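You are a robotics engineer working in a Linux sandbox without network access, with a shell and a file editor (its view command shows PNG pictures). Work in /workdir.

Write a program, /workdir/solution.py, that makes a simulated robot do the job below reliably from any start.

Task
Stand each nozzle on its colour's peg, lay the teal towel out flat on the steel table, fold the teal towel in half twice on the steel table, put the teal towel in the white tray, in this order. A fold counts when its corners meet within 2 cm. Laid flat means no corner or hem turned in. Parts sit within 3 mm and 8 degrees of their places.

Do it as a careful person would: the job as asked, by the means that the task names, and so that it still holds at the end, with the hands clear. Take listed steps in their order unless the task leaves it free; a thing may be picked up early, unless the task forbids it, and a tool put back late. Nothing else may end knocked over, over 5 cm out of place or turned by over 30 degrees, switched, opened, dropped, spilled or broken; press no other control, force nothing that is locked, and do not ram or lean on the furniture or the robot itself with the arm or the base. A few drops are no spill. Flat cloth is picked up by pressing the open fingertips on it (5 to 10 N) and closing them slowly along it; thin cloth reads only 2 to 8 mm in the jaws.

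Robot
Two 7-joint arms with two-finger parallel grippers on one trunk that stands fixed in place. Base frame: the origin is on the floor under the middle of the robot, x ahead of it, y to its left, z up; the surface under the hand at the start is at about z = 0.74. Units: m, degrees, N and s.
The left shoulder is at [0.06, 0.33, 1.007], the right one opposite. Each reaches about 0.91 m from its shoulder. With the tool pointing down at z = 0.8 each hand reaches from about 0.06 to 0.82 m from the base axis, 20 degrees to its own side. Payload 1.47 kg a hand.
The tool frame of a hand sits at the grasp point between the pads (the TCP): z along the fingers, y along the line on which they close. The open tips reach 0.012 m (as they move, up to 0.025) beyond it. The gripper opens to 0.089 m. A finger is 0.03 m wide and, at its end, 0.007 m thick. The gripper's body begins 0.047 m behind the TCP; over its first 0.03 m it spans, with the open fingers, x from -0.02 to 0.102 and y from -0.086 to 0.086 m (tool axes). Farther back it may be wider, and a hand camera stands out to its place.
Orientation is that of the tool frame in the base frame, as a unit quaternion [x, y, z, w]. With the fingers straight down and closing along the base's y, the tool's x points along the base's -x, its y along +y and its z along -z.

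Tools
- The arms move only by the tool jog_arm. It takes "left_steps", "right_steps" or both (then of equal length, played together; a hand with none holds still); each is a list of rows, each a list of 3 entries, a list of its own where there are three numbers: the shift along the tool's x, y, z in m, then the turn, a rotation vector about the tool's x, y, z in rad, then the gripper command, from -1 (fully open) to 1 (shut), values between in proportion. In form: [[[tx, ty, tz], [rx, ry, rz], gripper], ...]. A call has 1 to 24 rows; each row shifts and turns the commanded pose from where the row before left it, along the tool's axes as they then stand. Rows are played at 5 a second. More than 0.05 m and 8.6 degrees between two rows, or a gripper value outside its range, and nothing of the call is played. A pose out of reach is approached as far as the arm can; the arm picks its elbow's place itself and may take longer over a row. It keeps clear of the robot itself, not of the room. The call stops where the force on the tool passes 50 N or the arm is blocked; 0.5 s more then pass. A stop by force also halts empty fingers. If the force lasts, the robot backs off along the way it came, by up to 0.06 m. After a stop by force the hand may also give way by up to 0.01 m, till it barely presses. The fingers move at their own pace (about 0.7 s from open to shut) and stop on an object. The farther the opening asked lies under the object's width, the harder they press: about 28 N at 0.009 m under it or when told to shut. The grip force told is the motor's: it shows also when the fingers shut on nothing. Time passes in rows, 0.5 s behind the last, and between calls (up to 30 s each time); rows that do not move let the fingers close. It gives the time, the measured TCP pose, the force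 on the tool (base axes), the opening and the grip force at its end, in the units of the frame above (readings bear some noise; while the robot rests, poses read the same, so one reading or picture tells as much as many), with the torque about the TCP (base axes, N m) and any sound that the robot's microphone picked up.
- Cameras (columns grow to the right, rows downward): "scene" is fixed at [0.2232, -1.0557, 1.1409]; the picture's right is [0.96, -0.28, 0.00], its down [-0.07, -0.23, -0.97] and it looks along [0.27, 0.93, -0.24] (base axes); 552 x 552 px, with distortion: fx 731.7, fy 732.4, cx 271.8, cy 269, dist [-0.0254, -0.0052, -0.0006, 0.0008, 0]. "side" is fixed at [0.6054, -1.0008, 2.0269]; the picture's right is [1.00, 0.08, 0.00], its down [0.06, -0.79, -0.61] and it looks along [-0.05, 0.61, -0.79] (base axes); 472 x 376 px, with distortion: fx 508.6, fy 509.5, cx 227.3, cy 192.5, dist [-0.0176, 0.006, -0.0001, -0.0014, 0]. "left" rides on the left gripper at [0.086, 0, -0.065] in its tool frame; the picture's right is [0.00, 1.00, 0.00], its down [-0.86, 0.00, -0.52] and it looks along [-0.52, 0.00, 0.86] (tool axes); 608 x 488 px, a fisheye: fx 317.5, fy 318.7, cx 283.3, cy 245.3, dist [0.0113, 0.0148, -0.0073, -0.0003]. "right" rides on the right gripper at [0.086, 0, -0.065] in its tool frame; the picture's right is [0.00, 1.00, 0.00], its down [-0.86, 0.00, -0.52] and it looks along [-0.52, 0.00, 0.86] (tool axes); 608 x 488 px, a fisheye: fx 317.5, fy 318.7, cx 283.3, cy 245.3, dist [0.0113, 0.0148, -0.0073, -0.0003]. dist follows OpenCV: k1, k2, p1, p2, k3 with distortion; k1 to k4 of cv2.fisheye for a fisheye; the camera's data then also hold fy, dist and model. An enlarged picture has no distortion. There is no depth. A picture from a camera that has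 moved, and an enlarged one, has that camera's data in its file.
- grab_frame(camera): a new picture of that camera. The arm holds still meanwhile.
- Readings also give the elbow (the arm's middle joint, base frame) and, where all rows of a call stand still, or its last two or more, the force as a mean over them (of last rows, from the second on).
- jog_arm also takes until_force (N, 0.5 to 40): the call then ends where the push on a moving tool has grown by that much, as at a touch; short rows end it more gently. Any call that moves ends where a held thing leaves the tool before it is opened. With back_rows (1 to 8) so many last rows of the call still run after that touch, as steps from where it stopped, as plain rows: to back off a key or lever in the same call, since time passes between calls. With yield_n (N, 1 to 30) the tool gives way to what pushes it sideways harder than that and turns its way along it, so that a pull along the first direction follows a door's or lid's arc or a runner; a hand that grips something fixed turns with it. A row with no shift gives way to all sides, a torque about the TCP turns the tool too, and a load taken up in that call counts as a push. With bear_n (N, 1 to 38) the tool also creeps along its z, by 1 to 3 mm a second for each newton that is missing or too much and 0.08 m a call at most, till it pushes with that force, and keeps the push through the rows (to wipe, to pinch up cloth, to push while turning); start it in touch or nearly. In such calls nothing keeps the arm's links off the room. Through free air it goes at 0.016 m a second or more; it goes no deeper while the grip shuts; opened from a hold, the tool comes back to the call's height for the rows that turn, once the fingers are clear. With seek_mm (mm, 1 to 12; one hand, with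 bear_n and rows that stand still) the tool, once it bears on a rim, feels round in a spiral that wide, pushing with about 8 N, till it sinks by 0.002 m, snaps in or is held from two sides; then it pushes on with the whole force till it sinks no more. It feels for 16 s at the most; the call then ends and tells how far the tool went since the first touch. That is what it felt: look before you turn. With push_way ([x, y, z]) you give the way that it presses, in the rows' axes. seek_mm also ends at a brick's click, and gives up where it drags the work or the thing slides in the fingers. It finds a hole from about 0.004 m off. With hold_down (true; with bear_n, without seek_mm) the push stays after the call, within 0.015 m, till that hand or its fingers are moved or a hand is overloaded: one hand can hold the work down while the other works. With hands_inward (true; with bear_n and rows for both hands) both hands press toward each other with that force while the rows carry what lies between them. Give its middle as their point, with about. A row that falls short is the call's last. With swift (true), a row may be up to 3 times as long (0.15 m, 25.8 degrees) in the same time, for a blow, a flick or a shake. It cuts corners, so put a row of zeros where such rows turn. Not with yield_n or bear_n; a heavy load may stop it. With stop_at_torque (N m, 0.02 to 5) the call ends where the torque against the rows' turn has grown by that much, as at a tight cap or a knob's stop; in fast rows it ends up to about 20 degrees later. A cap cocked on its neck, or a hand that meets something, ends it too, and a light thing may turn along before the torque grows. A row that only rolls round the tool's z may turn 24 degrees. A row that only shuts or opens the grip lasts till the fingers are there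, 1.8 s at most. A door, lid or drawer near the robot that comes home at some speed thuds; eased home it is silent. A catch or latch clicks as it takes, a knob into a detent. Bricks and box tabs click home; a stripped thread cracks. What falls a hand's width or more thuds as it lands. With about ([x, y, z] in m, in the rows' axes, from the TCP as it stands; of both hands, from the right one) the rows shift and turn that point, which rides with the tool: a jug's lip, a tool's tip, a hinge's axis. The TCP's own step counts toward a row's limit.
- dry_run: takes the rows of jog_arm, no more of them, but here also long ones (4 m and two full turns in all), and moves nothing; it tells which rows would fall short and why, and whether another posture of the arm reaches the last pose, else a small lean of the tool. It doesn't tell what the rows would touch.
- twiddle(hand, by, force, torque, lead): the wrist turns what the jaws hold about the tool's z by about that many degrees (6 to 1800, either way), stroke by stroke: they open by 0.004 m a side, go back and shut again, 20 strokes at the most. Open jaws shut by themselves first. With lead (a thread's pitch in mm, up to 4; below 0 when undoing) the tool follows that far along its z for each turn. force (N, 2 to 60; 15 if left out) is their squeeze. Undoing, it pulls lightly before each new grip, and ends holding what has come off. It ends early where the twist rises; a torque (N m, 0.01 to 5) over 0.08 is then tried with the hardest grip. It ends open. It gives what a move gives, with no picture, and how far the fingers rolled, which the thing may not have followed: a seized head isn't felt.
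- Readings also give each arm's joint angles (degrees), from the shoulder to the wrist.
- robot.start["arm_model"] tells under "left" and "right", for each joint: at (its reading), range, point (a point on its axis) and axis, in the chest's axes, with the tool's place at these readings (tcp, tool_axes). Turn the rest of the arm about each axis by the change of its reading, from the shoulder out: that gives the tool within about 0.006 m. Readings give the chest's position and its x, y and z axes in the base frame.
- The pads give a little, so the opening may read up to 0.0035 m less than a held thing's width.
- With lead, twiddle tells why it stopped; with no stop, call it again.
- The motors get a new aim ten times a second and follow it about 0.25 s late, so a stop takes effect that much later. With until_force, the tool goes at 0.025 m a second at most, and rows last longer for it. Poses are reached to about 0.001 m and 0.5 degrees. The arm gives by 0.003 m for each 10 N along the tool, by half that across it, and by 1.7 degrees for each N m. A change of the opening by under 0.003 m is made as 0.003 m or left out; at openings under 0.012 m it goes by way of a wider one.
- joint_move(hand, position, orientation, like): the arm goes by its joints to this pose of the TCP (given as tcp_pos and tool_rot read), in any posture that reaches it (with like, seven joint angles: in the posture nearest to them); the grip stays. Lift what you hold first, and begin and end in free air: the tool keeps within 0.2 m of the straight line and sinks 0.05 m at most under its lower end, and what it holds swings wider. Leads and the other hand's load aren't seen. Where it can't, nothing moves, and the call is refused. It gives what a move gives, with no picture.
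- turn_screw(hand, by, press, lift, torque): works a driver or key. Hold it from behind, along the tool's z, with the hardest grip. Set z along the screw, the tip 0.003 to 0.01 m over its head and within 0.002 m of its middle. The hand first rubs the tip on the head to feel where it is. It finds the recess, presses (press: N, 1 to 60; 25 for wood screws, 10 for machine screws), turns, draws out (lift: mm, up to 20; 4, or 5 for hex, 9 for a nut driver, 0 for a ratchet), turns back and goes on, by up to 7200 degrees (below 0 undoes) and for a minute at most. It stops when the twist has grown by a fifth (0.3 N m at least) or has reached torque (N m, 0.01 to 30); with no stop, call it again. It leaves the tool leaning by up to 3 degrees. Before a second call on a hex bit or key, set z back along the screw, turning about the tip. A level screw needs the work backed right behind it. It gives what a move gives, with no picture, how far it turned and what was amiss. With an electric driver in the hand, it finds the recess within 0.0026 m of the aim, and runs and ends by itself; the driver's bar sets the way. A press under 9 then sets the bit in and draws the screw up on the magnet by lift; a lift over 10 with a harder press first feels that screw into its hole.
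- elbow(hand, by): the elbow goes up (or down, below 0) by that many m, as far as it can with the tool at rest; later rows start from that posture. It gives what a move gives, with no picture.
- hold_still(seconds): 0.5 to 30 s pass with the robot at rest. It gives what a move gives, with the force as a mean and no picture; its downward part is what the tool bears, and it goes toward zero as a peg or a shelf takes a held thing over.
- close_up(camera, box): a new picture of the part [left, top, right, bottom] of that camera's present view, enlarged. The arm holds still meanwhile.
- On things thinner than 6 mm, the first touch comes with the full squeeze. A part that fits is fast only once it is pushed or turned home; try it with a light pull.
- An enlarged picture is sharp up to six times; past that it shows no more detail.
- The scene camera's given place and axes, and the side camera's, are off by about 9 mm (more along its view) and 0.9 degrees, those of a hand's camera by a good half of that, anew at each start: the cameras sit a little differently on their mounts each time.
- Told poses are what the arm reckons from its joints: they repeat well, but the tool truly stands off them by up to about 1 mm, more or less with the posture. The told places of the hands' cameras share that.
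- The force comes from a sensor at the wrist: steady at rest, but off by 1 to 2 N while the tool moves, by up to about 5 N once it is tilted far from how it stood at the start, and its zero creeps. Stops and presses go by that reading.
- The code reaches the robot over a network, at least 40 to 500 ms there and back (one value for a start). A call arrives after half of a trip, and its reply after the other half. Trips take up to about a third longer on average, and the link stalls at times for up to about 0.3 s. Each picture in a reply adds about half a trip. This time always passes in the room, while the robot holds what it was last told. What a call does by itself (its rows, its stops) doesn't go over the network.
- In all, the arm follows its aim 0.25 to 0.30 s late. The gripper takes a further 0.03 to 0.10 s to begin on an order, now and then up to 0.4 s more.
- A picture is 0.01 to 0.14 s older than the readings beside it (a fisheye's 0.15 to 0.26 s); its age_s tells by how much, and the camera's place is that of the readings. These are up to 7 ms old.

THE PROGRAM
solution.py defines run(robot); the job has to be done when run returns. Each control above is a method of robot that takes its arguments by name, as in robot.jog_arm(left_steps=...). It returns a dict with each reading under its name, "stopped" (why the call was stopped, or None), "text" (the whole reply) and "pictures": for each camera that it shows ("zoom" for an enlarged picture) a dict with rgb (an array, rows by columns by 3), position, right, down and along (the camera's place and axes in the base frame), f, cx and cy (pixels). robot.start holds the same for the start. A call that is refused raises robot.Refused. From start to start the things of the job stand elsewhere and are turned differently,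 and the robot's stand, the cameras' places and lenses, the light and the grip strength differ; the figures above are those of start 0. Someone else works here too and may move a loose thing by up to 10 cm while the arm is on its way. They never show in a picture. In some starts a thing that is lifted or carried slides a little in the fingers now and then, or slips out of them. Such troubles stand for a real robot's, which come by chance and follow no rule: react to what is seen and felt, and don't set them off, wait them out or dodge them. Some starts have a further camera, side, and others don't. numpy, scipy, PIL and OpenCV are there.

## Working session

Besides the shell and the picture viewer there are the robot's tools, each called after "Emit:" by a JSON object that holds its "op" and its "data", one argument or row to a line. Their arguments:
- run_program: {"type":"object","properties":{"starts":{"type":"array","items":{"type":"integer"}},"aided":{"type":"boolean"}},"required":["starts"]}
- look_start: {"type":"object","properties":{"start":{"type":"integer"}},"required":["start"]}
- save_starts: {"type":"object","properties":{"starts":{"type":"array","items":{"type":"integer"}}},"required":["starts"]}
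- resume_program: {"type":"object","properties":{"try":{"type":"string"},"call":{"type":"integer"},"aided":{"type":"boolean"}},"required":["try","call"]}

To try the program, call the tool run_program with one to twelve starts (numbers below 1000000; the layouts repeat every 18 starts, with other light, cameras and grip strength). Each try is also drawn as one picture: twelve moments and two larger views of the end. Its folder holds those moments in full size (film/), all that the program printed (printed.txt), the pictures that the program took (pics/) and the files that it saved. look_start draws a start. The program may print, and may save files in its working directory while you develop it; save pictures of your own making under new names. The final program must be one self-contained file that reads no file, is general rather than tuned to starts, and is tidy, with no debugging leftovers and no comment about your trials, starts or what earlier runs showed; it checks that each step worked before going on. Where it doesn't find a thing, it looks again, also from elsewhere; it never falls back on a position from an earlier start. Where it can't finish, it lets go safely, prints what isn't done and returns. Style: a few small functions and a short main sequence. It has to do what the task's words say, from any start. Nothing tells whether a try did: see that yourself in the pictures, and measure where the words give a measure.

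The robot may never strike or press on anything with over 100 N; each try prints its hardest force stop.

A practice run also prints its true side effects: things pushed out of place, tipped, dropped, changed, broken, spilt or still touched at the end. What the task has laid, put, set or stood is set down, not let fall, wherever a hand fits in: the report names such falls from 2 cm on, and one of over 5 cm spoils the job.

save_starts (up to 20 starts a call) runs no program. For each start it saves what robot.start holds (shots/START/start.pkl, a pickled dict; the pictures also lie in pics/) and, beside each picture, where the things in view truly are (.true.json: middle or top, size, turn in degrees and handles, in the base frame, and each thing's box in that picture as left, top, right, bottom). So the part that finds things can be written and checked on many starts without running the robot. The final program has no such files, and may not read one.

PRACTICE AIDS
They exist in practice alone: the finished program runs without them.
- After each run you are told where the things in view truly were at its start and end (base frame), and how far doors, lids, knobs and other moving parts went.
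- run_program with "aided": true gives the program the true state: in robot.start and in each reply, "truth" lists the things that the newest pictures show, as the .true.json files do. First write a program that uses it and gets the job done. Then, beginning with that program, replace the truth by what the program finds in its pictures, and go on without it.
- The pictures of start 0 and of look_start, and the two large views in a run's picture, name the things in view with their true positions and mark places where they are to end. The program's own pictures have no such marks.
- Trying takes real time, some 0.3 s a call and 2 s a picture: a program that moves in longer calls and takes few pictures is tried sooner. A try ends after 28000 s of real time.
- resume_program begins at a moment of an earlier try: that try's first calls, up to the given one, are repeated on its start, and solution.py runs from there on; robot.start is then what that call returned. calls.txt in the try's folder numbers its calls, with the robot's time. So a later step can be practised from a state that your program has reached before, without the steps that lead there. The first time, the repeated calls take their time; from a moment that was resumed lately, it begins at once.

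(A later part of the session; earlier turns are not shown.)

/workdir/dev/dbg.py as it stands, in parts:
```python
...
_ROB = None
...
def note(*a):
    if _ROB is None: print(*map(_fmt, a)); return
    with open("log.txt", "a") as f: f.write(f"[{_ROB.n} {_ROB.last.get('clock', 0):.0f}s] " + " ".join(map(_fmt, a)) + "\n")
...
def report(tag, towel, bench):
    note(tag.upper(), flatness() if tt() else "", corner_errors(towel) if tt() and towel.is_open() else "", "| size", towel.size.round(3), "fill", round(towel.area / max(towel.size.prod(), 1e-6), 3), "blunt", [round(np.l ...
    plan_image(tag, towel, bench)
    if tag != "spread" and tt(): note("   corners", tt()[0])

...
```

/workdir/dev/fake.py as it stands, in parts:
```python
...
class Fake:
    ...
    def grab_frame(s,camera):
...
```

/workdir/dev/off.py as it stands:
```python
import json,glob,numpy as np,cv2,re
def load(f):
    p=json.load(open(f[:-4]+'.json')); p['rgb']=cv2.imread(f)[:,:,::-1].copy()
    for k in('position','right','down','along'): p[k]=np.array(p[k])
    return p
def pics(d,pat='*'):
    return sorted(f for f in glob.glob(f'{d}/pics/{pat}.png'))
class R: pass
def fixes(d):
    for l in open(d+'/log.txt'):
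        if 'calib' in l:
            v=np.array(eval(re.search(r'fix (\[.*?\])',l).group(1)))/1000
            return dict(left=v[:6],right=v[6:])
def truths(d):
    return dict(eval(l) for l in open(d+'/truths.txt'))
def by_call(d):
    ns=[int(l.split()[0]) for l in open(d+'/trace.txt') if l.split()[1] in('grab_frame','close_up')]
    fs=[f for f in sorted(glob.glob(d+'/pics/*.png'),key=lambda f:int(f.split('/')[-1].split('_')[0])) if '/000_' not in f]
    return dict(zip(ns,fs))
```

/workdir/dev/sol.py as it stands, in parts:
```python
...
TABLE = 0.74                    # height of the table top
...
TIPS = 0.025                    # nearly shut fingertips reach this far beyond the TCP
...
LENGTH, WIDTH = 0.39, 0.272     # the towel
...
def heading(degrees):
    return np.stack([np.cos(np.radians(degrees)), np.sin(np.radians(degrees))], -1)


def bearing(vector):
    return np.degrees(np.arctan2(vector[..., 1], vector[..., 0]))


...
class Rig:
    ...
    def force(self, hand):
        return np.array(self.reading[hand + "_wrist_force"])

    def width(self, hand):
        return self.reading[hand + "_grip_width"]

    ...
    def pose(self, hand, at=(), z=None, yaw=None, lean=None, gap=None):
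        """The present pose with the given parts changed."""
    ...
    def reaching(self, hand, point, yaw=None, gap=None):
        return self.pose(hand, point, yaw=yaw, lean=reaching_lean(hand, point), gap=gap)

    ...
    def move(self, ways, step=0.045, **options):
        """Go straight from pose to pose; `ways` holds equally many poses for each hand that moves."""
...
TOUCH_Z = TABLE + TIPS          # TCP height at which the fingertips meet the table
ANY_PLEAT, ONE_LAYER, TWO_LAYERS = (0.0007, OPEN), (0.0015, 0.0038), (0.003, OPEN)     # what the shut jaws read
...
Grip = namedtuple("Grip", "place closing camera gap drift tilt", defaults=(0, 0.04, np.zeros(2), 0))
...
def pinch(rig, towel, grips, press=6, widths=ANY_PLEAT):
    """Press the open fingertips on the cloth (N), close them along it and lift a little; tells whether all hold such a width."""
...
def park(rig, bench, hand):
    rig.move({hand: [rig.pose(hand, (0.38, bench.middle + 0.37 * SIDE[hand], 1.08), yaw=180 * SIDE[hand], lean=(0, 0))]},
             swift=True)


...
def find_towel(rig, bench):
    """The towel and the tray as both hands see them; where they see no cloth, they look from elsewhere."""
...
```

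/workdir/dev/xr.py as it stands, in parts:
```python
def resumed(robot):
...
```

View /workdir/pics/v.png

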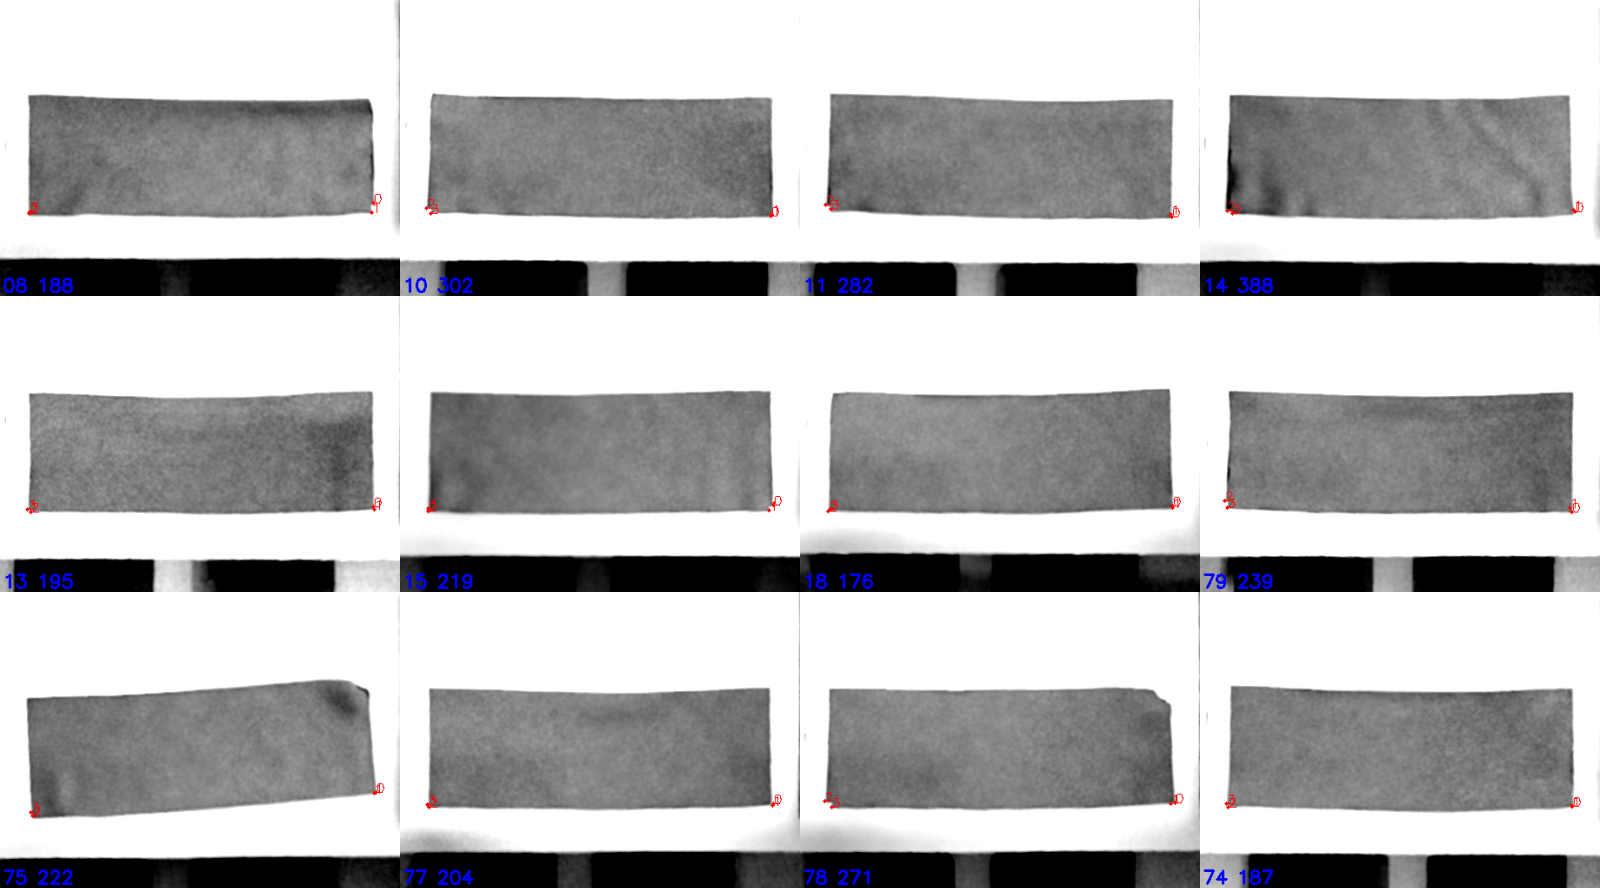

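```bash
cd /workdir/dev; for r in 038 039 040; do f=$(ls -d ../runs/${r}_* | head -1); echo "== $r"; grep -A22 "^def put_in_tray" $f/solution.py | cut -c1-200;  grep -A12 "^def scoop" $f/solution.py | cut -c1-200; grep "^SCOOPS" $f/solution.py; done; for r in ../runs/039* ../runs/040* ../runs/042*; do echo $r; awk '/FOLD2/{p=1} p' $r/log.txt | grep -E "scoop|press|closed|lifted|drawn|FOLD2|END" | sed -E 's/^\[[0-9]+ [0-9]+s\] +//; s/sides.*\| size/ size/; s/blunt.*//' | tr '\n' ' ' | sed 's/ \(FOLD2\|END\)/\n   \1/g' | cut -c1-230; echo; done
```

```text
== 038
def put_in_tray(rig, bench, packet):
    """Tells whether the packet came to lie in the tray, still folded."""
    for attempt in range(5):
        park(rig, bench, "left")
        draw_into_tray(rig, bench, look_at_tray(rig, bench)[0], packet, attempt)
        tray, view = look_at_tray(rig, bench)
        packet = Towel([view])
        report("end", packet, bench)  #D
        if tray.outside(packet.outline).max() < 0:
            return packet.measures(*1.02 * np.array(PACKET))
        packet, _ = find_towel(rig, bench)
        if not packet.measures(*PACKET):
            break
    return False


# ---------------------------------------------------------------- the job

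def fold_into_tray(rig, bench):
    """Lay the towel flat, fold it and put it in the tray; where it comes out askew, it is spread and folded anew."""
    make_room(rig, bench)
    for _ in range(5):
        packet = fold_twice(rig, bench, spread(rig, bench))
== 039
def put_in_tray(rig, bench, packet):
    """Tells whether the packet came to lie in the tray, still folded."""
    for attempt in range(5):
        park(rig, bench, "left")
        draw_into_tray(rig, bench, look_at_tray(rig, bench)[0], packet, attempt)
        tray, view = look_at_tray(rig, bench)
        packet = Towel([view])
        report("end", packet, bench)  #D
        if tray.outside(packet.outline).max() < 0:
            return packet.measures(*1.02 * np.array(PACKET))
        packet, _ = find_towel(rig, bench)
        if not packet.measures(*PACKET):
            break
    return False


# ---------------------------------------------------------------- the job

def fold_into_tray(rig, bench):
    """Lay the towel flat, fold it and put it in the tray; where it comes out askew, it is spread and folded anew."""
    make_room(rig, bench)
    for _ in range(5):
        packet = fold_twice(rig, bench, spread(rig, bench))
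== 040
def put_in_tray(rig, bench, packet):
    """Tells whether the packet came to lie in the tray, still folded."""
    for attempt in range(5):
        park(rig, bench, "left")
        draw_into_tray(rig, bench, look_at_tray(rig, bench)[0], packet, attempt)
        tray, view = look_at_tray(rig, bench)
        packet = Towel([view])
        report("end", packet, bench)  #D
        if tray.outside(packet.outline).max() < 0:
            return packet.measures(*1.02 * np.array(PACKET))
        packet, _ = find_towel(rig, bench)
        if not packet.measures(*PACKET):
            break
    return False


# ---------------------------------------------------------------- the job

def fold_into_tray(rig, bench):
    """Lay the towel flat, fold it and put it in the tray; where it comes out askew, it is spread and folded anew."""
    make_room(rig, bench)
    for _ in range(5):
        packet = fold_twice(rig, bench, spread(rig, bench))
def scoop(rig, packet, d, gap, tilt):
    inward = -packet.along * np.sign(packet.along[0])
    fold = packet.edge(packet.centre - inward * packet.size[0] / 2, inward)
    grip = Grip(fold + (d - gap / 2) * inward, bearing(inward), 90, gap, gap / 2 * inward, tilt)
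    note("X scoop", d, gap, tilt)
    return pinch(rig, packet, {"right": grip}, 9, TWO_LAYERS)

def run(robot):
    choose_variant(robot); t = VARIANT["seed"]; VARIANT["limit"] = 330
    rig = Rig(robot); bench = survey(rig)
    try:
        make_room(rig, bench)
        towel = spread(rig, bench); tray = Tray(towel.views[1])
../runs/039_start72
FOLD2  size [0.202,0.14] fill 0.95  press [[[0.664,-0.184,0.764,-90.0,0.0,0.0,0.03],3.9]] closed [[0.0041,[1.4,-1.3,7.0]]] lifted [0.0041] drawn [0.0041]
   END  size [0.204,0.142] fill 0.976  

../runs/039_start73

../runs/039_start74
FOLD2  size [0.201,0.154] fill 0.929  press [[[0.612,-0.082,0.764,-92.49,0.0,0.0,0.03],6.9]] closed [[0.0067,[2.5,-0.6,7.8]]] lifted [0.0065] drawn [0.0065]
   END  size [0.204,0.148] fill 0.973  

../runs/039_start75
FOLD2  size [0.201,0.137] fill 0.964  press [[[0.608,-0.177,0.764,-87.089,0.0,0.0,0.03],3.5]] closed [[0.0065,[2.1,-0.4,6.2]]] lifted [0.0061] drawn [0.0061]
   END  size [0.204,0.142] fill 0.979  

../runs/039_start76
FOLD2  size [0.2,0.144] fill 0.911  press [[[0.61,-0.184,0.764,-93.18,0.0,0.0,0.03],7.2]] closed [[0.0064,[1.9,0.0,7.8]]] lifted [0.0045] drawn [0.0048]
   END  size [0.203,0.142] fill 0.965  

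../runs/039_start77
FOLD2  size [0.2,0.142] fill 0.949  press [[[0.561,-0.188,0.764,-91.79,0.0,0.0,0.03],5.9]] closed [[0.0081,[1.7,-0.2,8.7]]] lifted [0.0068] drawn [0.0068]
   END  size [0.207,0.148] fill 0.946  

../runs/039_start78
FOLD2  size [0.2,0.138] fill 0.969  press [[[0.624,-0.183,0.764,-90.0,0.0,0.0,0.03],7.2]] closed [[0.0103,[1.8,-0.3,9.2]]] lifted [0.004] drawn [0.004]
   END  size [0.205,0.146] fill 0.956  

../runs/039_start79
FOLD2  size [0.224,0.136] fill 0.909  press [[[0.373,-0.16,0.763,-282.8,0.0,0.0,0.04],7.3]] closed [[0.,[-0.1,-0.1,6.0]]] press [[[0.52,-0.183,0.763,-276.602,0.0,0.0,0.04],9.2]] closed [[0.0056,[0.6,-0.2,6.8]]] lifted [0.0024] pre

../runs/039_start80

../runs/039_start81
FOLD2  size [0.204,0.152] fill 0.927  press [[[0.521,-0.184,0.764,-90.0,0.0,0.0,0.03],6.2]] closed [[0.0013,[1.6,0.0,7.9]]]
   END  size [0.203,0.152] fill 0.937  press [[[0.519,-0.183,0.764,-90.0,0.0,0.0,0.03],5.1]] closed [[0.0077,[1.7,0.1,7.8]]] lifted [0.]
   END  size [0.205,0.152] fill 0.931  press [[[0.521,-0.185,0.764,-91.169,0.0,0.0,0.03],9.2]] closed [[0.0077,[1.7,-0.3,9.2]]] lifted [0.0013]
   END  size [0.204,0.154] fill 0.924  press [[[0.52,-0.182,0.769,-90.0,0.081,0.081,0.03],1.8]] closed [[0.0024,[1.6,0.1,7.1]]]
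   END  size [0.204,0.152] fill 0.911  press [[[0.506,-0.182,0.764,-88.531,0.0,0.0,0.03],9.7]] closed [[0.0064,[1.9,0.2,8.1]]] lifted [0.0019]
   END  size [0.209,0.151] fill 0.899  press [[[0.321,-0.155,0.768,-165.864,0.128,-0.1,0.04],3.4]] closed [[0.0128,[-0.4,0.1,6.3]]] lifted [0.0125] press [[[0.51,-0.112,0.763,214.792,0.0,0.0,0.04],7.1]] closed [[0.0032,[0.6,-1.5,6

../runs/039_start82
FOLD2  size [0.199,0.153] fill 0.935  press [[[0.512,-0.183,0.764,-93.945,0.0,0.0,0.03],7.5]] closed [[0.0066,[1.6,-0.3,7.5]]] lifted [0.0063] drawn [0.0063]
   END  size [0.205,0.147] fill 0.972  

../runs/039_start89

../runs/040_start100

../runs/040_start101

../runs/040_start102
FOLD2  size [0.268,0.16] fill 0.666  X scoop 0.02 0.03 0 press [[[0.598,-0.139,0.764,-69.775,0.0,0.0,0.03],4.7]] closed [[0.,[1.1,1.1,6.6]]]
   FOLD2  size [0.271,0.159] fill 0.663  X scoop 0.028 0.04 4 press [[[0.598,-0.141,0.763,-70.71,-3.775,-1.321,0.04],4.7]] closed [[0.,[1.1,1.2,6.3]]]
   FOLD2  size [0.247,0.161] fill 0.676  X scoop 0.02 0.035 5 press [[[0.584,-0.153,0.763,-74.578,-4.82,-1.33,0.035],5.2]] closed [[0.002,[0.3,1.2,8.0]]]
   FOLD2  size [0.243,0.159] fill 0.675  

../runs/040_start103

../runs/040_start105
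FOLD2  size [0.2,0.144] fill 0.94  X scoop 0.028 0.04 4 press [[[0.659,-0.149,0.763,-94.236,-3.989,0.295,0.04],2.6]] closed [[0.0076,[1.8,0.4,7.9]]] lifted [0.006]
   FOLD2  size [0.198,0.144] fill 0.962  X scoop 0.02 0.035 5 press [[[0.661,-0.142,0.763,-90.0,-5.0,-0.0,0.035],3.6]] closed [[0.008,[1.7,-0.5,7.0]]] lifted [0.0044]
   FOLD2  size [0.198,0.144] fill 0.968  X scoop 0.02 0.03 0 press [[[0.66,-0.136,0.764,-90.0,0.0,0.0,0.03],3.4]] closed [[0.0064,[1.4,0.3,6.2]]] lifted [0.006]
   FOLD2  size [0.2,0.146] fill 0.95  

../runs/040_start106

../runs/040_start90

../runs/040_start92

../runs/040_start93

../runs/040_start94
FOLD2  size [0.204,0.15] fill 0.917  X scoop 0.02 0.035 5 press [[[0.608,-0.227,0.763,-104.036,-4.851,1.213,0.035],5.3]] closed [[0.0081,[2.3,-0.5,9.3]]] lifted [0.0048]
   FOLD2  size [0.2,0.138] fill 0.98  X scoop 0.02 0.03 0 press [[[0.608,-0.187,0.764,-90.0,0.0,0.0,0.03],6.7]] closed [[0.0067,[2.1,-0.4,7.1]]] lifted [0.0059]
   FOLD2  size [0.202,0.138] fill 0.975  X scoop 0.028 0.04 4 press [[[0.605,-0.189,0.763,-90.0,-4.0,-0.0,0.04],4.4]] closed [[0.0107,[2.3,-0.1,8.7]]] lifted [0.0044]
   FOLD2  size [0.202,0.162] fill 0.884  

../runs/040_start95

../runs/040_start99
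FOLD2  size [0.202,0.146] fill 0.953  X scoop 0.028 0.04 4 press [[[0.507,-0.197,0.763,-90.0,-4.0,-0.0,0.04],6.6]] closed [[0.008,[2.6,0.4,12.4]]] lifted [0.0048]
   FOLD2  size [0.2,0.149] fill 0.935  X scoop 0.02 0.035 5 press [[[0.52,-0.186,0.763,-86.309,-4.99,-0.322,0.035],4.5]] closed [[0.0072,[1.9,0.1,7.9]]] lifted [0.0052]
   FOLD2  size [0.2,0.145] fill 0.958  X scoop 0.02 0.03 0 press [[[0.504,-0.187,0.764,-87.064,0.0,0.0,0.03],5.8]] closed [[0.0044,[1.5,0.3,7.0]]] lifted [0.0044]
   FOLD2  size [0.2,0.142] fill 0.972  

../runs/042_start108
FOLD2  size [0.261,0.123] fill 0.805  

../runs/042_start109

../runs/042_start110
FOLD2  size [0.218,0.137] fill 0.915  scoop 0.02 0.03 0 press [[[0.607,-0.086,0.764,-90.855,0.0,0.0,0.03],5.6]] closed [[0.0048,[1.4,0.1,7.5]]] lifted [0.0019]
   FOLD2  size [0.22,0.139] fill 0.897  scoop 0.02 0.035 5 press [[[0.608,-0.087,0.763,-92.526,-4.995,0.22,0.035],4.]] closed [[0.007,[1.4,0.0,6.4]]] lifted [0.0026]
   FOLD2  size [0.22,0.138] fill 0.894  scoop 0.016 0.03 5 press [[[0.6,-0.086,0.764,-91.79,-4.998,0.156,0.03],5.3]] closed [[0.0067,[1.6,-0.3,7.5]]] lifted [0.0026]
   FOLD2  size [0.22,0.138] fill 0.892  scoop 0.016 0.03 5 press [[[0.594,-0.087,0.764,-93.576,-4.99,0.312,0.03],4.6]] closed [[0.0061,[1.5,-0.1,6.4]]] lifted [0.0026]
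   END  size [0.214,0.146] fill 0.886  scoop 0.02 0.03 0 press [[[0.579,-0.086,0.764,-94.185,0.0,0.0,0.03],6.4]] closed [[0.0064,[1.7,-0.4,6.6]]] lifted [0.0026]
   END  size [0.204,0.143] fill 0.897  scoop 0.02 0.035 5 press [[[0.568,-0.084,0.763,-94.764,-4.983,0.415,0.035],4.3]] closed [[0.0029,[1.4,0.2,7.1]]]
   END  size [0.196,0.142] fill 0.889  

../runs/042_start111
FOLD2  size [0.23,0.148] fill 0.794  scoop 0.02 0.03 0 press [[[0.608,-0.194,0.764,-90.0,0.0,0.0,0.03],6.2]] closed [[0.0027,[1.5,-0.1,6.9]]]
   FOLD2  size [0.228,0.151] fill 0.787  scoop 0.02 0.035 5 press [[[0.612,-0.183,0.763,-87.797,-4.996,-0.192,0.035],7.4]] closed [[0.0076,[2.1,0.2,9.8]]] lifted [0.0024]
   FOLD2  size [0.234,0.151] fill 0.765  

../runs/042_start112

../runs/042_start113
FOLD2  size [0.207,0.149] fill 0.911  scoop 0.016 0.03 5 press [[[0.575,-0.188,0.764,-91.169,-4.999,0.102,0.03],3.2]] closed [[0.0008,[2.4,-0.7,8.4]]]
   FOLD2  size [0.21,0.15] fill 0.901  scoop 0.02 0.03 0 press [[[0.568,-0.189,0.764,-92.203,0.0,0.0,0.03],5.9]] closed [[0.0008,[2.1,-1.1,6.9]]]
   FOLD2  size [0.209,0.15] fill 0.904  scoop 0.02 0.035 5 press [[[0.574,-0.187,0.763,-93.013,-4.993,0.263,0.035],4.3]] closed [[0.,[2.0,-1.1,7.0]]]
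   FOLD2  size [0.211,0.15] fill 0.899  scoop 0.02 0.035 5 press [[[0.566,-0.188,0.763,-92.291,-4.996,0.2,0.035],4.9]] closed [[0.0016,[2.6,-0.9,8.6]]]
   END  size [0.211,0.162] fill 0.869  

../runs/042_start114
FOLD2  size [0.219,0.202] fill 0.656  

../runs/042_start115
FOLD2  size [0.2,0.141] fill 0.954  scoop 0.02 0.035 5 press [[[0.562,-0.135,0.763,-91.023,-4.999,0.089,0.035],6.4]] closed [[0.0023,[1.8,1.2,7.9]]]
   FOLD2  size [0.204,0.142] fill 0.943  scoop 0.016 0.03 5 press [[[0.559,-0.134,0.764,-91.023,-4.999,0.089,0.03],6.3]] closed [[0.0064,[1.7,0.9,8.0]]] lifted [0.0023]
   FOLD2  size [0.206,0.142] fill 0.948  scoop 0.02 0.03 0 press [[[0.551,-0.133,0.764,-90.0,0.0,0.0,0.03],9.2]] closed [[0.,[1.9,1.1,7.5]]]
   FOLD2  size [0.209,0.143] fill 0.943  scoop 0.02 0.03 0 press [[[0.555,-0.134,0.764,-90.971,0.0,0.0,0.03],8.9]] closed [[0.,[1.9,1.1,7.9]]]
   END  size [0.211,0.148] fill 0.931  scoop 0.02 0.035 5 press [[[0.564,-0.134,0.763,-91.193,-4.999,0.104,0.035],5.5]] closed [[0.,[1.7,0.9,7.7]]]
   END  size [0.212,0.148] fill 0.93  scoop 0.016 0.03 5 press [[[0.563,-0.132,0.764,-90.0,-5.0,-0.0,0.03],5.8]] closed [[0.,[1.7,0.8,8.9]]]
   END  size [0.211,0.149] fill 0.937  scoop 0.02 0.03 0 press [[[0.56,-0.136,0.764,-90.0,0.0,0.0,0.03],8.3]] closed [[0.,[1.9,1.1,7.1]]]
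   END  size [0.21,0.148] fill 0.94  scoop 0.02 0.035 5 press [[[0.565,-0.129,0.763,-87.979,-4.997,-0.176,0.035],7.]] closed [[0.,[2.0,0.9,8.5]]]
   END  size [0.212,0.149] fill 0.928  

../runs/042_start116

../runs/042_start117

../runs/042_start118
FOLD2  size [0.2,0.151] fill 0.936  scoop 0.02 0.035 5 press [[[0.518,-0.189,0.763,-96.116,-4.972,0.533,0.035],5.2]] closed [[0.0072,[1.6,-0.4,7.6]]] lifted [0.0047] drawn [0.0044]
   FOLD2  size [0.2,0.14] fill 0.974  scoop 0.016 0.03 5 press [[[0.518,-0.186,0.764,-90.0,-5.0,-0.0,0.03],3.]] closed [[0.0061,[1.3,0.2,9.4]]] lifted [0.0044] drawn [0.004]
   FOLD2  size [0.201,0.138] fill 0.975  scoop 0.02 0.03 0 press [[[0.51,-0.193,0.764,-91.548,0.0,0.0,0.03],5.1]] closed [[0.0076,[1.3,-0.3,7.7]]] lifted [0.0068] drawn [0.0044]
   FOLD2  size [0.2,0.138] fill 0.98  scoop 0.02 0.03 0 press [[[0.509,-0.191,0.764,-90.764,0.0,0.0,0.03],3.4]] closed [[0.0084,[1.5,0.1,8.1]]] lifted [0.0036] drawn [0.004]
   END  size [0.206,0.142] fill 0.974  

../runs/042_start119
```

```bash
cd /workdir/dev; cat > t30.py <<'E'
import sys,cv2,numpy as np,glob
ims=[]
for a in sys.argv[1:]:
    r,ns=a.split(':'); d=glob.glob('/workdir/runs/'+r+'*')[0]
    from off import by_call
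    P=by_call(d)
    for n in map(int,ns.split(',')):
        im=cv2.imread(P[n]); c=im[130:430,110:460].astype(float)
        c=np.clip(c*150/np.median(c[...,1][(c[...,1]>c[...,2]*1.5)]),0,255).astype(np.uint8)
        c=cv2.resize(c,(525,450),interpolation=cv2.INTER_CUBIC); cv2.putText(c,f'{r} {n}',(3,20),0,.7,(0,0,255),2); ims.append(c)
ims+=[ims[0]*0]*(-len(ims)%3)
cv2.imwrite('/workdir/pics/v.png',np.vstack([np.hstack(ims[i:i+3]) for i in range(0,len(ims),3)]))
E
for r in 042_start113 042_start115 042_start118 039_start75 039_start81 039_start74 042_start110; do awk '/FOLD2/{p=1} p' ../runs/$r/log.txt | grep changed | head -2 | tr '\n' ' '; echo $r; done; python t30.py 042_start113:214,226 042_start115:238,250 042_start118:195,211
```

```text
[214 381s]   changed right 0.0071 [226 401s]   changed right 0.0083 042_start113
[238 439s]   changed right 0.0178 [250 459s]   changed right 0.0131 042_start115
[195 292s]   changed right 0.0244 [211 321s]   changed right 0.025 042_start118
[243 421s]   changed right 0.0238 039_start75
[209 399s]   changed right 0.0083 [225 427s]   changed right 0.0244 039_start81
[209 387s]   changed right 0.0131 039_start74
[321 621s]   changed right 0.0232 [334 644s]   changed right 0.0256 042_start110
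```

View /workdir/pics/v.png

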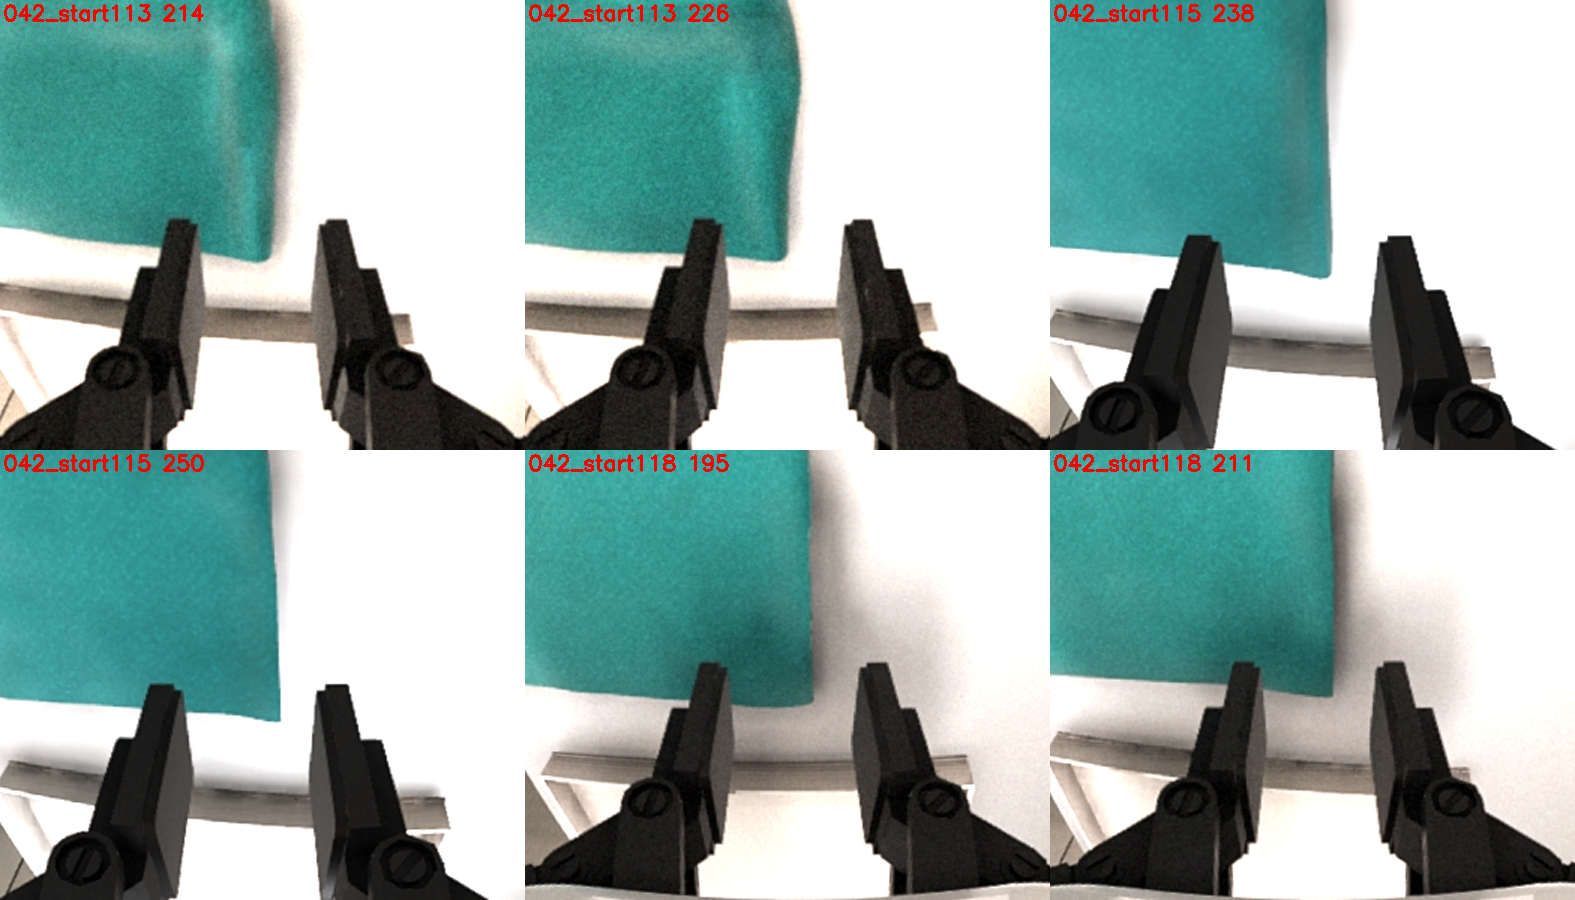

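```bash
cd /workdir/dev; cat jobs.py; cat x6.py; sed -n 196,212p ../runs/042_start113/calls.txt | cut -c1-200; cat p5*.py; cat build.py
```

```text
"""jobs.py 'python list of dicts with run=...' : queue for resumed experiments"""
import sys,re,pickle,json,shutil,numpy as np
from off import *
st=pickle.load(open('/workdir/shots/0/start.pkl','rb'))
model=json.loads(json.dumps(st['arm_model'],default=lambda a:np.asarray(a).tolist()))
jobs=eval(sys.argv[1])
for j in jobs:
    d='/workdir/runs/'+j['run']; log=open(d+'/log.txt').read()
    j['state']=dict(model=model,fix={h:v.tolist() for h,v in fixes(d).items()},pegs=eval(re.search(r'pegs (\[.*?\])',log).group(1)),
        cams={h:{k:v for k,v in json.load(open(pics(d,'*'+h)[0][:-4]+'.json')).items() if k in('cx','cy')} for h in('left','right')},
        moved=next((eval(l.split()[-1]) for l in log.split('\n') if ' rim ' in l),[0.,0.]))
json.dump(jobs,open('/tmp/jobs.json','w')); shutil.rmtree('/tmp/tickets',ignore_errors=True); print(len(jobs),'jobs')

def where(tag, rig, hand, cams=("scene",)):
    peek(*cams)
    c = np.array(tt()[0]); D = np.linalg.norm(c[:, None] - c[None], axis=-1)
    note("X", tag, f"max {D.max()*1000:.0f}", str(((c - [*ORIGIN, TABLE]) * 1000).round().astype(int).tolist()).replace(" ", ""), "w", rig.width(hand), "hand", ((rig.place(hand) - [*ORIGIN, TOUCH_Z]) * 1000).round())

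def run(robot):
    global ORIGIN
    rig, bench, J = resumed(robot)
    towel, tray = find_towel(rig, bench); report("fold1", towel, bench)
    hand = J.get("hand", "right"); side = SIDE[hand]
    inward = -side * towel.along
    start, end = (towel.edge(towel.boxed(s, 0), -s * towel.along) for s in (side, -side))
    ORIGIN = end
    d, gap = J.get("d", 0.02), J.get("gap", 0.03)
    park(rig, bench, OTHER[hand])
    grip = Grip(start + (d - gap / 2) * inward, bearing(inward), 0, gap, gap / 2 * inward)
    for _ in range(3):
        if pinch(rig, towel, {hand: grip}, J.get("press", 8)): break
    else: return
    where("pinched", rig, hand, ("scene", hand))
    a, b = rig.aim[hand][:2].copy(), end - J.get("land", d) * inward
    half = distance(a, b) / 2
    def path(ratio, power, low):
        u = np.linspace(-1, 1, 21)
        if power == 2: u = -np.cos(np.linspace(0, np.pi, 21))
        h = ratio * half * (1 - np.abs(u) ** power) ** (1 / power)
        return [rig.reaching(hand, (*(a + (b - a) * (1 + s) / 2), TOUCH_Z + low + z * (1 - low / half))) for s, z in zip(u, h)]
    for i, (ratio, power, low) in enumerate(J["paths"]):
        way = path(ratio, power, low)
        rig.move({hand: way[:11]}); where(f"top {ratio} {power}", rig, hand)
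        rig.move({hand: way[11:17]}); where("  near", rig, hand)
        rig.move({hand: way[17:]}); where("  laid", rig, hand)
        if i < len(J["paths"]) - 1:
            rig.move({hand: path(0.9, 1.2, 0.015)[::-1]}); where("  back", rig, hand)
    rig.go(hand, z=TOUCH_Z + 0.008)
    rig.go(hand, gap=0.017); where("opened", rig, hand)
    at = rig.aim[hand][:2]
    rig.move({hand: [rig.pose(hand, at + 0.03 * inward, TOUCH_Z + 0.012), rig.pose(hand, at + 0.04 * inward, TOUCH_Z + 0.09)]}, step=0.015)
    where("free", rig, hand)
    packet, tray = find_towel(rig, bench); report("fold2", packet, bench)
196 342.0 s jog_arm
197 344.7 s jog_arm
198 345.3 s grab_frame
199 347.4 s jog_arm
200 349.2 s jog_arm
201 357.4 s jog_arm
202 359.1 s jog_arm
203 361.4 s jog_arm
204 364.5 s jog_arm
205 367.3 s jog_arm
206 370.1 s jog_arm
207 371.2 s jog_arm
208 372.8 s jog_arm
209 374.8 s jog_arm
210 375.4 s grab_frame
211 376.1 s grab_frame
212 379.0 s jog_arm
# ---------------------------------------------------------------- seeing the towel and the tray

CELL = 0.002
GRID = np.stack(np.meshgrid(np.arange(0.2, 1.1, CELL), np.arange(-0.7, 0.7, CELL), indexing="ij"), -1)
CLOTH_Z = TABLE + 0.002
Tip = namedtuple("Tip", "place inward flaw")
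Hem = namedtuple("Hem", "left right inward")


def look_down(rig, bench, shift):
    """Both cameras' views of the middle of the table."""
    x, y = bench.front + 0.10 + shift[0], bench.middle + shift[1]
    rig.move({hand: [rig.pose(hand, (x, y + 0.15 * side, 1.05), yaw=180 * side, lean=(20, -8 * side), gap=OPEN)]
              for hand, side in SIDE.items()}, swift=True)
    return [rig.look(hand) for hand in HANDS]


def cloth_in(view, points):
    return view.sample(view.mask("teal").astype(np.float32), points, CLOTH_Z) > 0.5


def straightest(points, outward):
    """The line (normal, offset) on which most of these outline points lie, its normal near `outward`."""
    normals = heading(bearing(outward) + np.arange(-15, 15.1, 0.5))
    offsets = points @ normals.T
    votes = np.exp(-((offsets[:, None] - offsets) / CELL) ** 2).sum(1)
    point, turn = np.unravel_index(votes.argmax(), votes.shape)
    return normals[turn], offsets[point, turn] + CELL / 2


class Towel:
    """The towel's outline on the table top, as far as all views agree on it."""

    def __init__(self, views):
        self.views = views
        seen = np.all([cloth_in(view, GRID) for view in views], 0).astype(np.uint8)
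        outlines = cv2.findContours(seen, cv2.RETR_EXTERNAL, cv2.CHAIN_APPROX_NONE)[0]
        outline = max(outlines, key=cv2.contourArea, default=np.zeros((1, 1, 2), np.int32))
        self.mask = cv2.drawContours(np.zeros_like(seen), [outline], 0, 1, cv2.FILLED)
        self.outline = GRID[outline[:, 0, 1], outline[:, 0, 0]]
        self.area = self.mask.sum() * CELL ** 2
        centre, size, turn = cv2.minAreaRect((self.outline * 1000).astype(np.float32))
        self.centre, self.size = np.array(centre) / 1000, np.sort(size)[::-1] / 1000
        self.along = heading((turn + 90 * (size[0] < size[1])) % 180)       # the long side, pointing left
        self.across = np.array([self.along[1], -self.along[0]])             # the short side, pointing away

    def covers(self, points):
        cells = np.clip(np.round((points - GRID[0, 0]) / CELL).astype(int), 0, np.array(self.mask.shape) - 1)
        return self.mask[cells[..., 0], cells[..., 1]] > 0

    def tips(self):
        """The outline's points; the flaw (degrees) is small for a square corner between straight hems."""
        ring = ndimage.gaussian_filter1d(self.outline, 0.8, axis=0, mode="wrap")
        run = np.cumsum(distance(ring, np.roll(ring, 1, 0)))
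        marks = np.arange(0, run[-1], CELL)
        ring = np.stack([np.interp(marks, run, part, period=run[-1]) for part in ring.T], 1) if len(marks) else ring
        ahead, behind = (np.array([bearing(np.roll(ring, way * count, 0) - ring) for count in (6, 12, 20)]) for way in (-1, 1))
        angles = (behind - ahead) % 360
        sharpness = angles[:2].mean(0)
        tips = []
        for i in np.flatnonzero((sharpness == ndimage.minimum_filter1d(sharpness, 21, mode="wrap")) & (angles[1] < 135)):
            bends = sum(abs(wrapped(leg[0, i] - leg[2, i])) for leg in (ahead, behind))
            flaw = np.abs(angles[:, i] - [104, 97, 94]).mean() + 0.5 * bends
            tips.append(Tip(ring[i], heading(ahead[1, i] + angles[1, i] / 2), flaw))
        return tips

    def edge(self, point, inward):
        """Where the cloth begins on the way through a point near its outline."""
        line = point + np.arange(-0.012, 0.06, 0.001)[:, None] * inward
        return line[self.covers(line).argmax()]

    def boxed(self, left, far):
        """A point of the box around the outline; `left` and `far` run from -1 to 1."""
        return self.centre + self.size / 2 * (left, far) @ [self.along, self.across]

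    def squared(self, left, far):
        """Where the two edges at a corner would meet, and the way from there along the short one."""
        outward = np.array([left * self.along, far * self.across])
        nearby = self.outline[((self.outline - self.centre) @ outward.T > self.size / 2 - 0.15).all(1)]
        normals, offsets = zip(*(straightest(nearby, way) for way in outward))
        return np.linalg.solve(normals, offsets), heading(bearing(normals[0]) + 90 * left * far)

    def lack(self, left, far):
        """The outline's point nearest to where a corner of the whole towel belongs, and the way on to there."""
        start, way = self.squared(left, -far)
        place = start + WIDTH * way
        reached = self.outline[distance(self.outline, place).argmin()]
        return reached, (place - reached) * (not self.covers(place))

    def bluntness(self, far):
        """By how much the outline falls short of the corners of the far (1) or near (-1) hem."""
        return max(np.linalg.norm(self.lack(left, far)[1]) for left in (1, -1))

    def is_open(self):
        """Whether the towel lies as a rectangle of its full length, with no more than flaps turned in."""
        return self.area > max(0.68 * LENGTH * WIDTH, 0.8 * self.size.prod()) and abs(self.size[0] - LENGTH) < 0.03

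    def is_flat(self, slack):
        """Whether the towel shows four sharp corners and the whole length of each hem."""
        if not self.is_open() or self.area < 0.95 * LENGTH * WIDTH:
            return False
        corners = np.array([self.squared(left, far)[0] for left, far in ((1, 1), (-1, 1), (-1, -1), (1, -1))])
        shortfalls = [LENGTH, WIDTH] * 2 - distance(corners, np.roll(corners, -1, 0))
        note("  flat?", shortfalls.round(3), [distance(self.outline, corner).min().round(3) for corner in corners], slack)  #D
        return max(*shortfalls, *(distance(self.outline, corner).min() for corner in corners)) < slack

    def measures(self, length, width):
        """Whether the outline is a rectangle of this size."""
        return np.abs(self.size - [length, width]).max() < 0.014 and self.area > 0.9 * self.size.prod()

    def hem_from(self, tip, way):
        """The long hem that leaves a corner to its left (`way` 1) or right (-1), if all of it lies free there."""
        offsets = self.outline - tip.place
        turns = wrapped(bearing(offsets) - bearing(tip.inward) - 45 * way)
        near = (np.abs(turns) < 20) & (np.abs(np.linalg.norm(offsets, axis=1) - 0.07) < 0.04)
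        if tip.flaw > 35 or near.sum() < 20:
            return None
        along, outward = heading(bearing(tip.inward) + 45 * way + np.median(turns[near]) + np.array([0, 90 * way]))
        close = offsets[np.abs(offsets @ outward) < 0.04]
        along, outward = heading(bearing(close[(close @ (along + 0.8 * outward)).argmax()]) + np.array([0, 90 * way]))
        length = (close @ along).max()
        ends = sorted([tip.place, tip.place + length * along], key=lambda end: -end[1])
        inside, outside = (self.covers(np.linspace(*ends, 20)[2:-2] + off * outward).mean() for off in (-0.02, 0.02))
        if -0.035 < length - LENGTH < 0.015 and inside > 0.9 and outside < 0.7:
            return Hem(*ends, -outward)
        return None

    def long_hem(self, far):
        """The open towel's far (1) or near (-1) hem; of one in two layers, the hem of the longer, upper one, or None."""
        if self.is_open():
            return Hem(self.boxed(1, far), self.boxed(-1, far), -far * self.across)
        tips = [tip for tip in self.tips() if tip.place[0] < self.outline[:, 0].min() + 0.012]
        return next((hem for tip in tips for way in (1, -1) if (hem := self.hem_from(tip, way)) and hem.inward[0] > 0), None)


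class Tray:
    """The tray, found by the thin bright line of its rim."""

    def __init__(self, view):
        level = np.log(view.sample(view.balanced.mean(-1), GRID, RIM_Z) + 0.05)
        lines = np.minimum(cv2.morphologyEx(level, cv2.MORPH_TOPHAT, np.ones((5, 5), np.uint8)), 0.15)
        lines = cv2.GaussianBlur(lines - cv2.blur(lines, (9, 9)), (0, 0), 0.8)
        score, self.centre, self.turn = max((self.match(lines, turn) for turn in np.arange(-45, 46, 1.5)),
                                            key=lambda match: match[0])
        self.found = score > 0.022
        self.score = score  #D

    @staticmethod
    def axes(turn):
        return heading(np.array([turn, turn + 90]))

    def match(self, lines, turn):
        corners = np.array([[1, 1], [1, -1], [-1, -1], [-1, 1]]) * TRAY / 2 @ self.axes(turn)
        cells = np.round((corners[:, ::-1] / CELL + 92) * 16).astype(np.int32)
        stencil = cv2.polylines(np.zeros((185, 185), np.uint8), [cells], True, 255, 1, cv2.LINE_AA, 4).astype(np.float32)
        scores = cv2.filter2D(lines, -1, stencil / stencil.sum(), borderType=cv2.BORDER_CONSTANT)
        return scores.max(), GRID[np.unravel_index(scores.argmax(), scores.shape)], turn

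    def outside(self, points):
        """How far points lie outside the rim; below 0 inside it."""
        return (np.abs((points - self.centre) @ self.axes(self.turn).T) - TRAY / 2).max(-1)


import sys, glob, re
final = '--final' in sys.argv
extra = [a for a in sys.argv[1:] if a.endswith('.py')]
src = ''.join(open(f).read() for f in sorted(glob.glob('/workdir/dev/p[0-9]*.py')))
if final:
    src = ''.join(l for l in src.splitlines(True) if not l.rstrip().endswith('#D')).rstrip() + '\n'
else:
    src += ''.join('\n' + open(f).read() for f in extra)
    if 'def run(' not in src: src += '\ndef run(robot): pass\n'
    src += '\n' + open('/workdir/dev/dbg.py').read()
    open('/workdir/dev/sol.py', 'w').write(src)
if '--lib' not in sys.argv: open('/workdir/solution.py', 'w').write(src)
compile(src, 's', 'exec')
```

```bash
cd /workdir/dev; cat p1*.py; cat > x8.py <<'E'

def profile(point):
    c = _ROB.grab_frame(camera="scene")["pictures"]["scene"] if "scene" not in PROF else PROF["scene"]
    PROF["scene"] = c
    d = np.array([*point, TABLE + 0.01]) - c["position"]; z = d @ np.array(c["along"])
    u, v = c["cx"] + c["f"] * (d @ np.array(c["right"])) / z, c["cy"] + c["f"] * (d @ np.array(c["down"])) / z
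    _ROB.close_up(camera="scene", box=[int(u - 55), int(v - 40), int(u + 45), int(v + 35)])
PROF = {}

def draw_x(rig, bench, yaw, landing):
    hand = "right"; end = np.array([bench.front + 0.205, bench.middle - 0.11]); way = heading(0); hanging = LENGTH / 2
    edge = np.array([bench.front, end[1]])
    low, lean, gap, shift = landing
    stages = ((edge, 0.035, [(0.06, hanging + 0.03)]),
              (edge, 0.04, [(-0.035, hanging + 0.03), (-0.035, 0.06), (0.03, 0.04)]),
              (end, 0.02, [(-0.03, 0.03), (0, 0.014)]))
    rig.move({hand: [rig.pose(hand, z=TOUCH_Z + hanging + 0.03)]}, step=0.03)
    for origin, step, stations in stages:
        rig.move({hand: [rig.reaching(hand, (*(origin + travel * way), TOUCH_Z + height), yaw=-yaw) for travel, height in stations]}, step=step)
    note("  drawn", rig.width(hand))
    if low < 0.014 or lean:
        rig.move({hand: [rig.pose(hand, end - TIPS * np.sin(np.radians(lean)) * way, TABLE + TIPS * np.cos(np.radians(lean)) + low + 0.009 * abs(np.sin(np.radians(lean))), lean=(lean, 0))]}, step=0.006)
        note("  low", rig.force(hand)); profile(end)
    rig.move({hand: [rig.pose(hand, gap=gap)]})
    at = rig.aim[hand][:2].copy(); t = np.tan(np.radians(lean))
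    rig.move({hand: [rig.pose(hand, at + (shift - t * (height - low)) * way, TOUCH_Z + height) for height in (0.04, 0.09)]}, step=0.025)
    profile(end)
    return end

def scoop_x(rig, bench, packet, depth, gap, tilt, press, drift):
    inward = -packet.along * np.sign(packet.along[0])
    fold = packet.edge(packet.centre - inward * packet.size[0] / 2, inward)
    note("scoop", depth, gap, tilt, press, drift)
    grip = Grip(fold + (depth - gap / 2) * inward, bearing(inward), 90, gap, drift * gap / 2 * inward, tilt)
    park(rig, bench, "left")
    ok = pinch(rig, packet, {"right": grip}, press, TWO_LAYERS)
    profile(fold)
    return ok

def run(robot):
    rig, bench, J = resumed(robot)
    for yaw, landing, scoops in J["steps"]:
        note("X landing", yaw, landing)
        draw_x(rig, bench, yaw, landing)
        packet, tray = find_towel(rig, bench); report("fold2", packet, bench)
        for s in scoops:
            if scoop_x(rig, bench, packet, *s): break
            packet, tray = find_towel(rig, bench); report("fold2", packet, bench)
        else: return
E
python build.py x8.py && python jobs.py '[dict(run="042_start113",steps=[(90,(0.002,0,0.02,0),[(0.036,0.05,0,4,0.5),(0.025,0.035,0,9,1)]),(90,(0.002,0,0.02,0),[(0.036,0.05,0,4,0.5),(0.025,0.035,0,9,1)]),(90,(0.014,0,0.017,0.022),[])]),
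dict(run="042_start113",steps=[(90,(0.014,0,0.017,0.022),[(0.036,0.046,0,9,1),(0.045,0.055,0,9,1)]),(90,(0.014,0,0.017,0.022),[(0.02,0.03,0,9,1),(0.036,0.046,0,9,1)]),(90,(0.014,0,0.017,0.022),[])]),
dict(run="042_start113",steps=[(270,(0.014,0,0.017,0.022),[(0.02,0.03,0,9,1),(0.036,0.046,0,9,1)]),(90,(0.014,0,0.017,0.022),[])])]'
```

```text
# ---------------------------------------------------------------- pictures

class View:
    """A hand camera's picture; `fix` (shift, turn, in the camera's axes) corrects its told pose."""

    def __init__(self, picture, fix):
        self.picture = picture
        told = np.array([picture["right"], picture["down"], picture["along"]])
        self.axes = Rotation.from_rotvec(fix[3:]).as_matrix() @ told
        self.origin = picture["position"] + fix[:3] @ told
        self.focal = np.array([picture["f"], picture.get("fy", picture["f"])])
        self.centre = np.array([picture["cx"], picture["cy"]])
        self.fisheye = picture["dist"] if picture.get("model") == "fisheye" else None
        self._balanced = None

    def bend(self, angle):
        if self.fisheye is None:
            return np.tan(angle)
        return angle * np.polyval([*self.fisheye[::-1], 1], angle ** 2)

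    def project(self, points):
        local = (np.asarray(points) - self.origin) @ self.axes.T
        angle = np.arctan2(np.linalg.norm(local[..., :2], axis=-1, keepdims=True), local[..., 2:])
        return unit(local[..., :2]) * self.bend(np.minimum(angle, 1.45)) * self.focal + self.centre

    def rays(self, pixels):
        flat = (np.asarray(pixels, float) - self.centre) / self.focal
        angles = np.linspace(0, 1.45, 1500)
        angle = np.interp(np.linalg.norm(flat, axis=-1, keepdims=True), self.bend(angles), angles)
        return np.concatenate([unit(flat) * np.sin(angle), np.cos(angle)], -1) @ self.axes

    def on_plane(self, pixels, z):
        rays = self.rays(pixels)
        return (self.origin + rays * (z - self.origin[2]) / np.minimum(rays[..., 2:], -0.01))[..., :2]

    def sample(self, image, points, z):
        """What `image` shows at these (x, y) places on the level z."""
        pixels = self.project(np.concatenate([points, np.full_like(points[..., :1], z)], -1)).astype(np.float32)
        return cv2.remap(image, pixels[..., 0], pixels[..., 1], cv2.INTER_LINEAR)

    @property
    def balanced(self):
        """The picture with the grey of the room scaled to (1, 1, 1)."""
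        if self._balanced is None:
            image = cv2.GaussianBlur(self.picture["rgb"].astype(np.float32), (0, 0), 0.7)
            pixels = image.reshape(-1, 3)[::7]
            value = pixels.max(1)
            grey = (value > np.percentile(value, 60)) & (pixels.min(1) > 0.7 * value)
            self._balanced = image / (np.median(pixels[grey], 0) if grey.any() else value.mean()).astype(np.float32)
        return self._balanced

    def mask(self, colour):
        hue, saturation, value = cv2.split(cv2.cvtColor(self.balanced, cv2.COLOR_RGB2HSV))
        middle, spread = HUES[colour]
        near = np.abs((hue - middle + 180) % 360 - 180) < spread
        vivid = saturation > (0.42 if colour in ("red", "yellow") else 0.28)
        return (near & vivid & (saturation * value > 0.07)).astype(np.uint8)

    def blobs(self, colour, z, least, without=()):
        """Patches of a colour as (place on the level z, outline in pixels), leaving out some convex solids."""
        found, mask = [], self.mask(colour)
        for solid in without:
            cv2.fillConvexPoly(mask, cv2.convexHull(self.project(solid).round().astype(np.int32)), 0)
        for outline in cv2.findContours(mask, cv2.RETR_EXTERNAL, cv2.CHAIN_APPROX_NONE)[0]:
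            if cv2.contourArea(outline) < 12:
                continue
            pixels = outline[:, 0].astype(float)
            moments = cv2.moments(cv2.convexHull((self.on_plane(pixels, z) * 1000).astype(np.float32)))
            if least < moments["m00"] * 1e-6 < 3e-3:
                found.append((np.array([moments["m10"], moments["m01"]]) / moments["m00"] / 1000, pixels))
        return found


3 jobs
```

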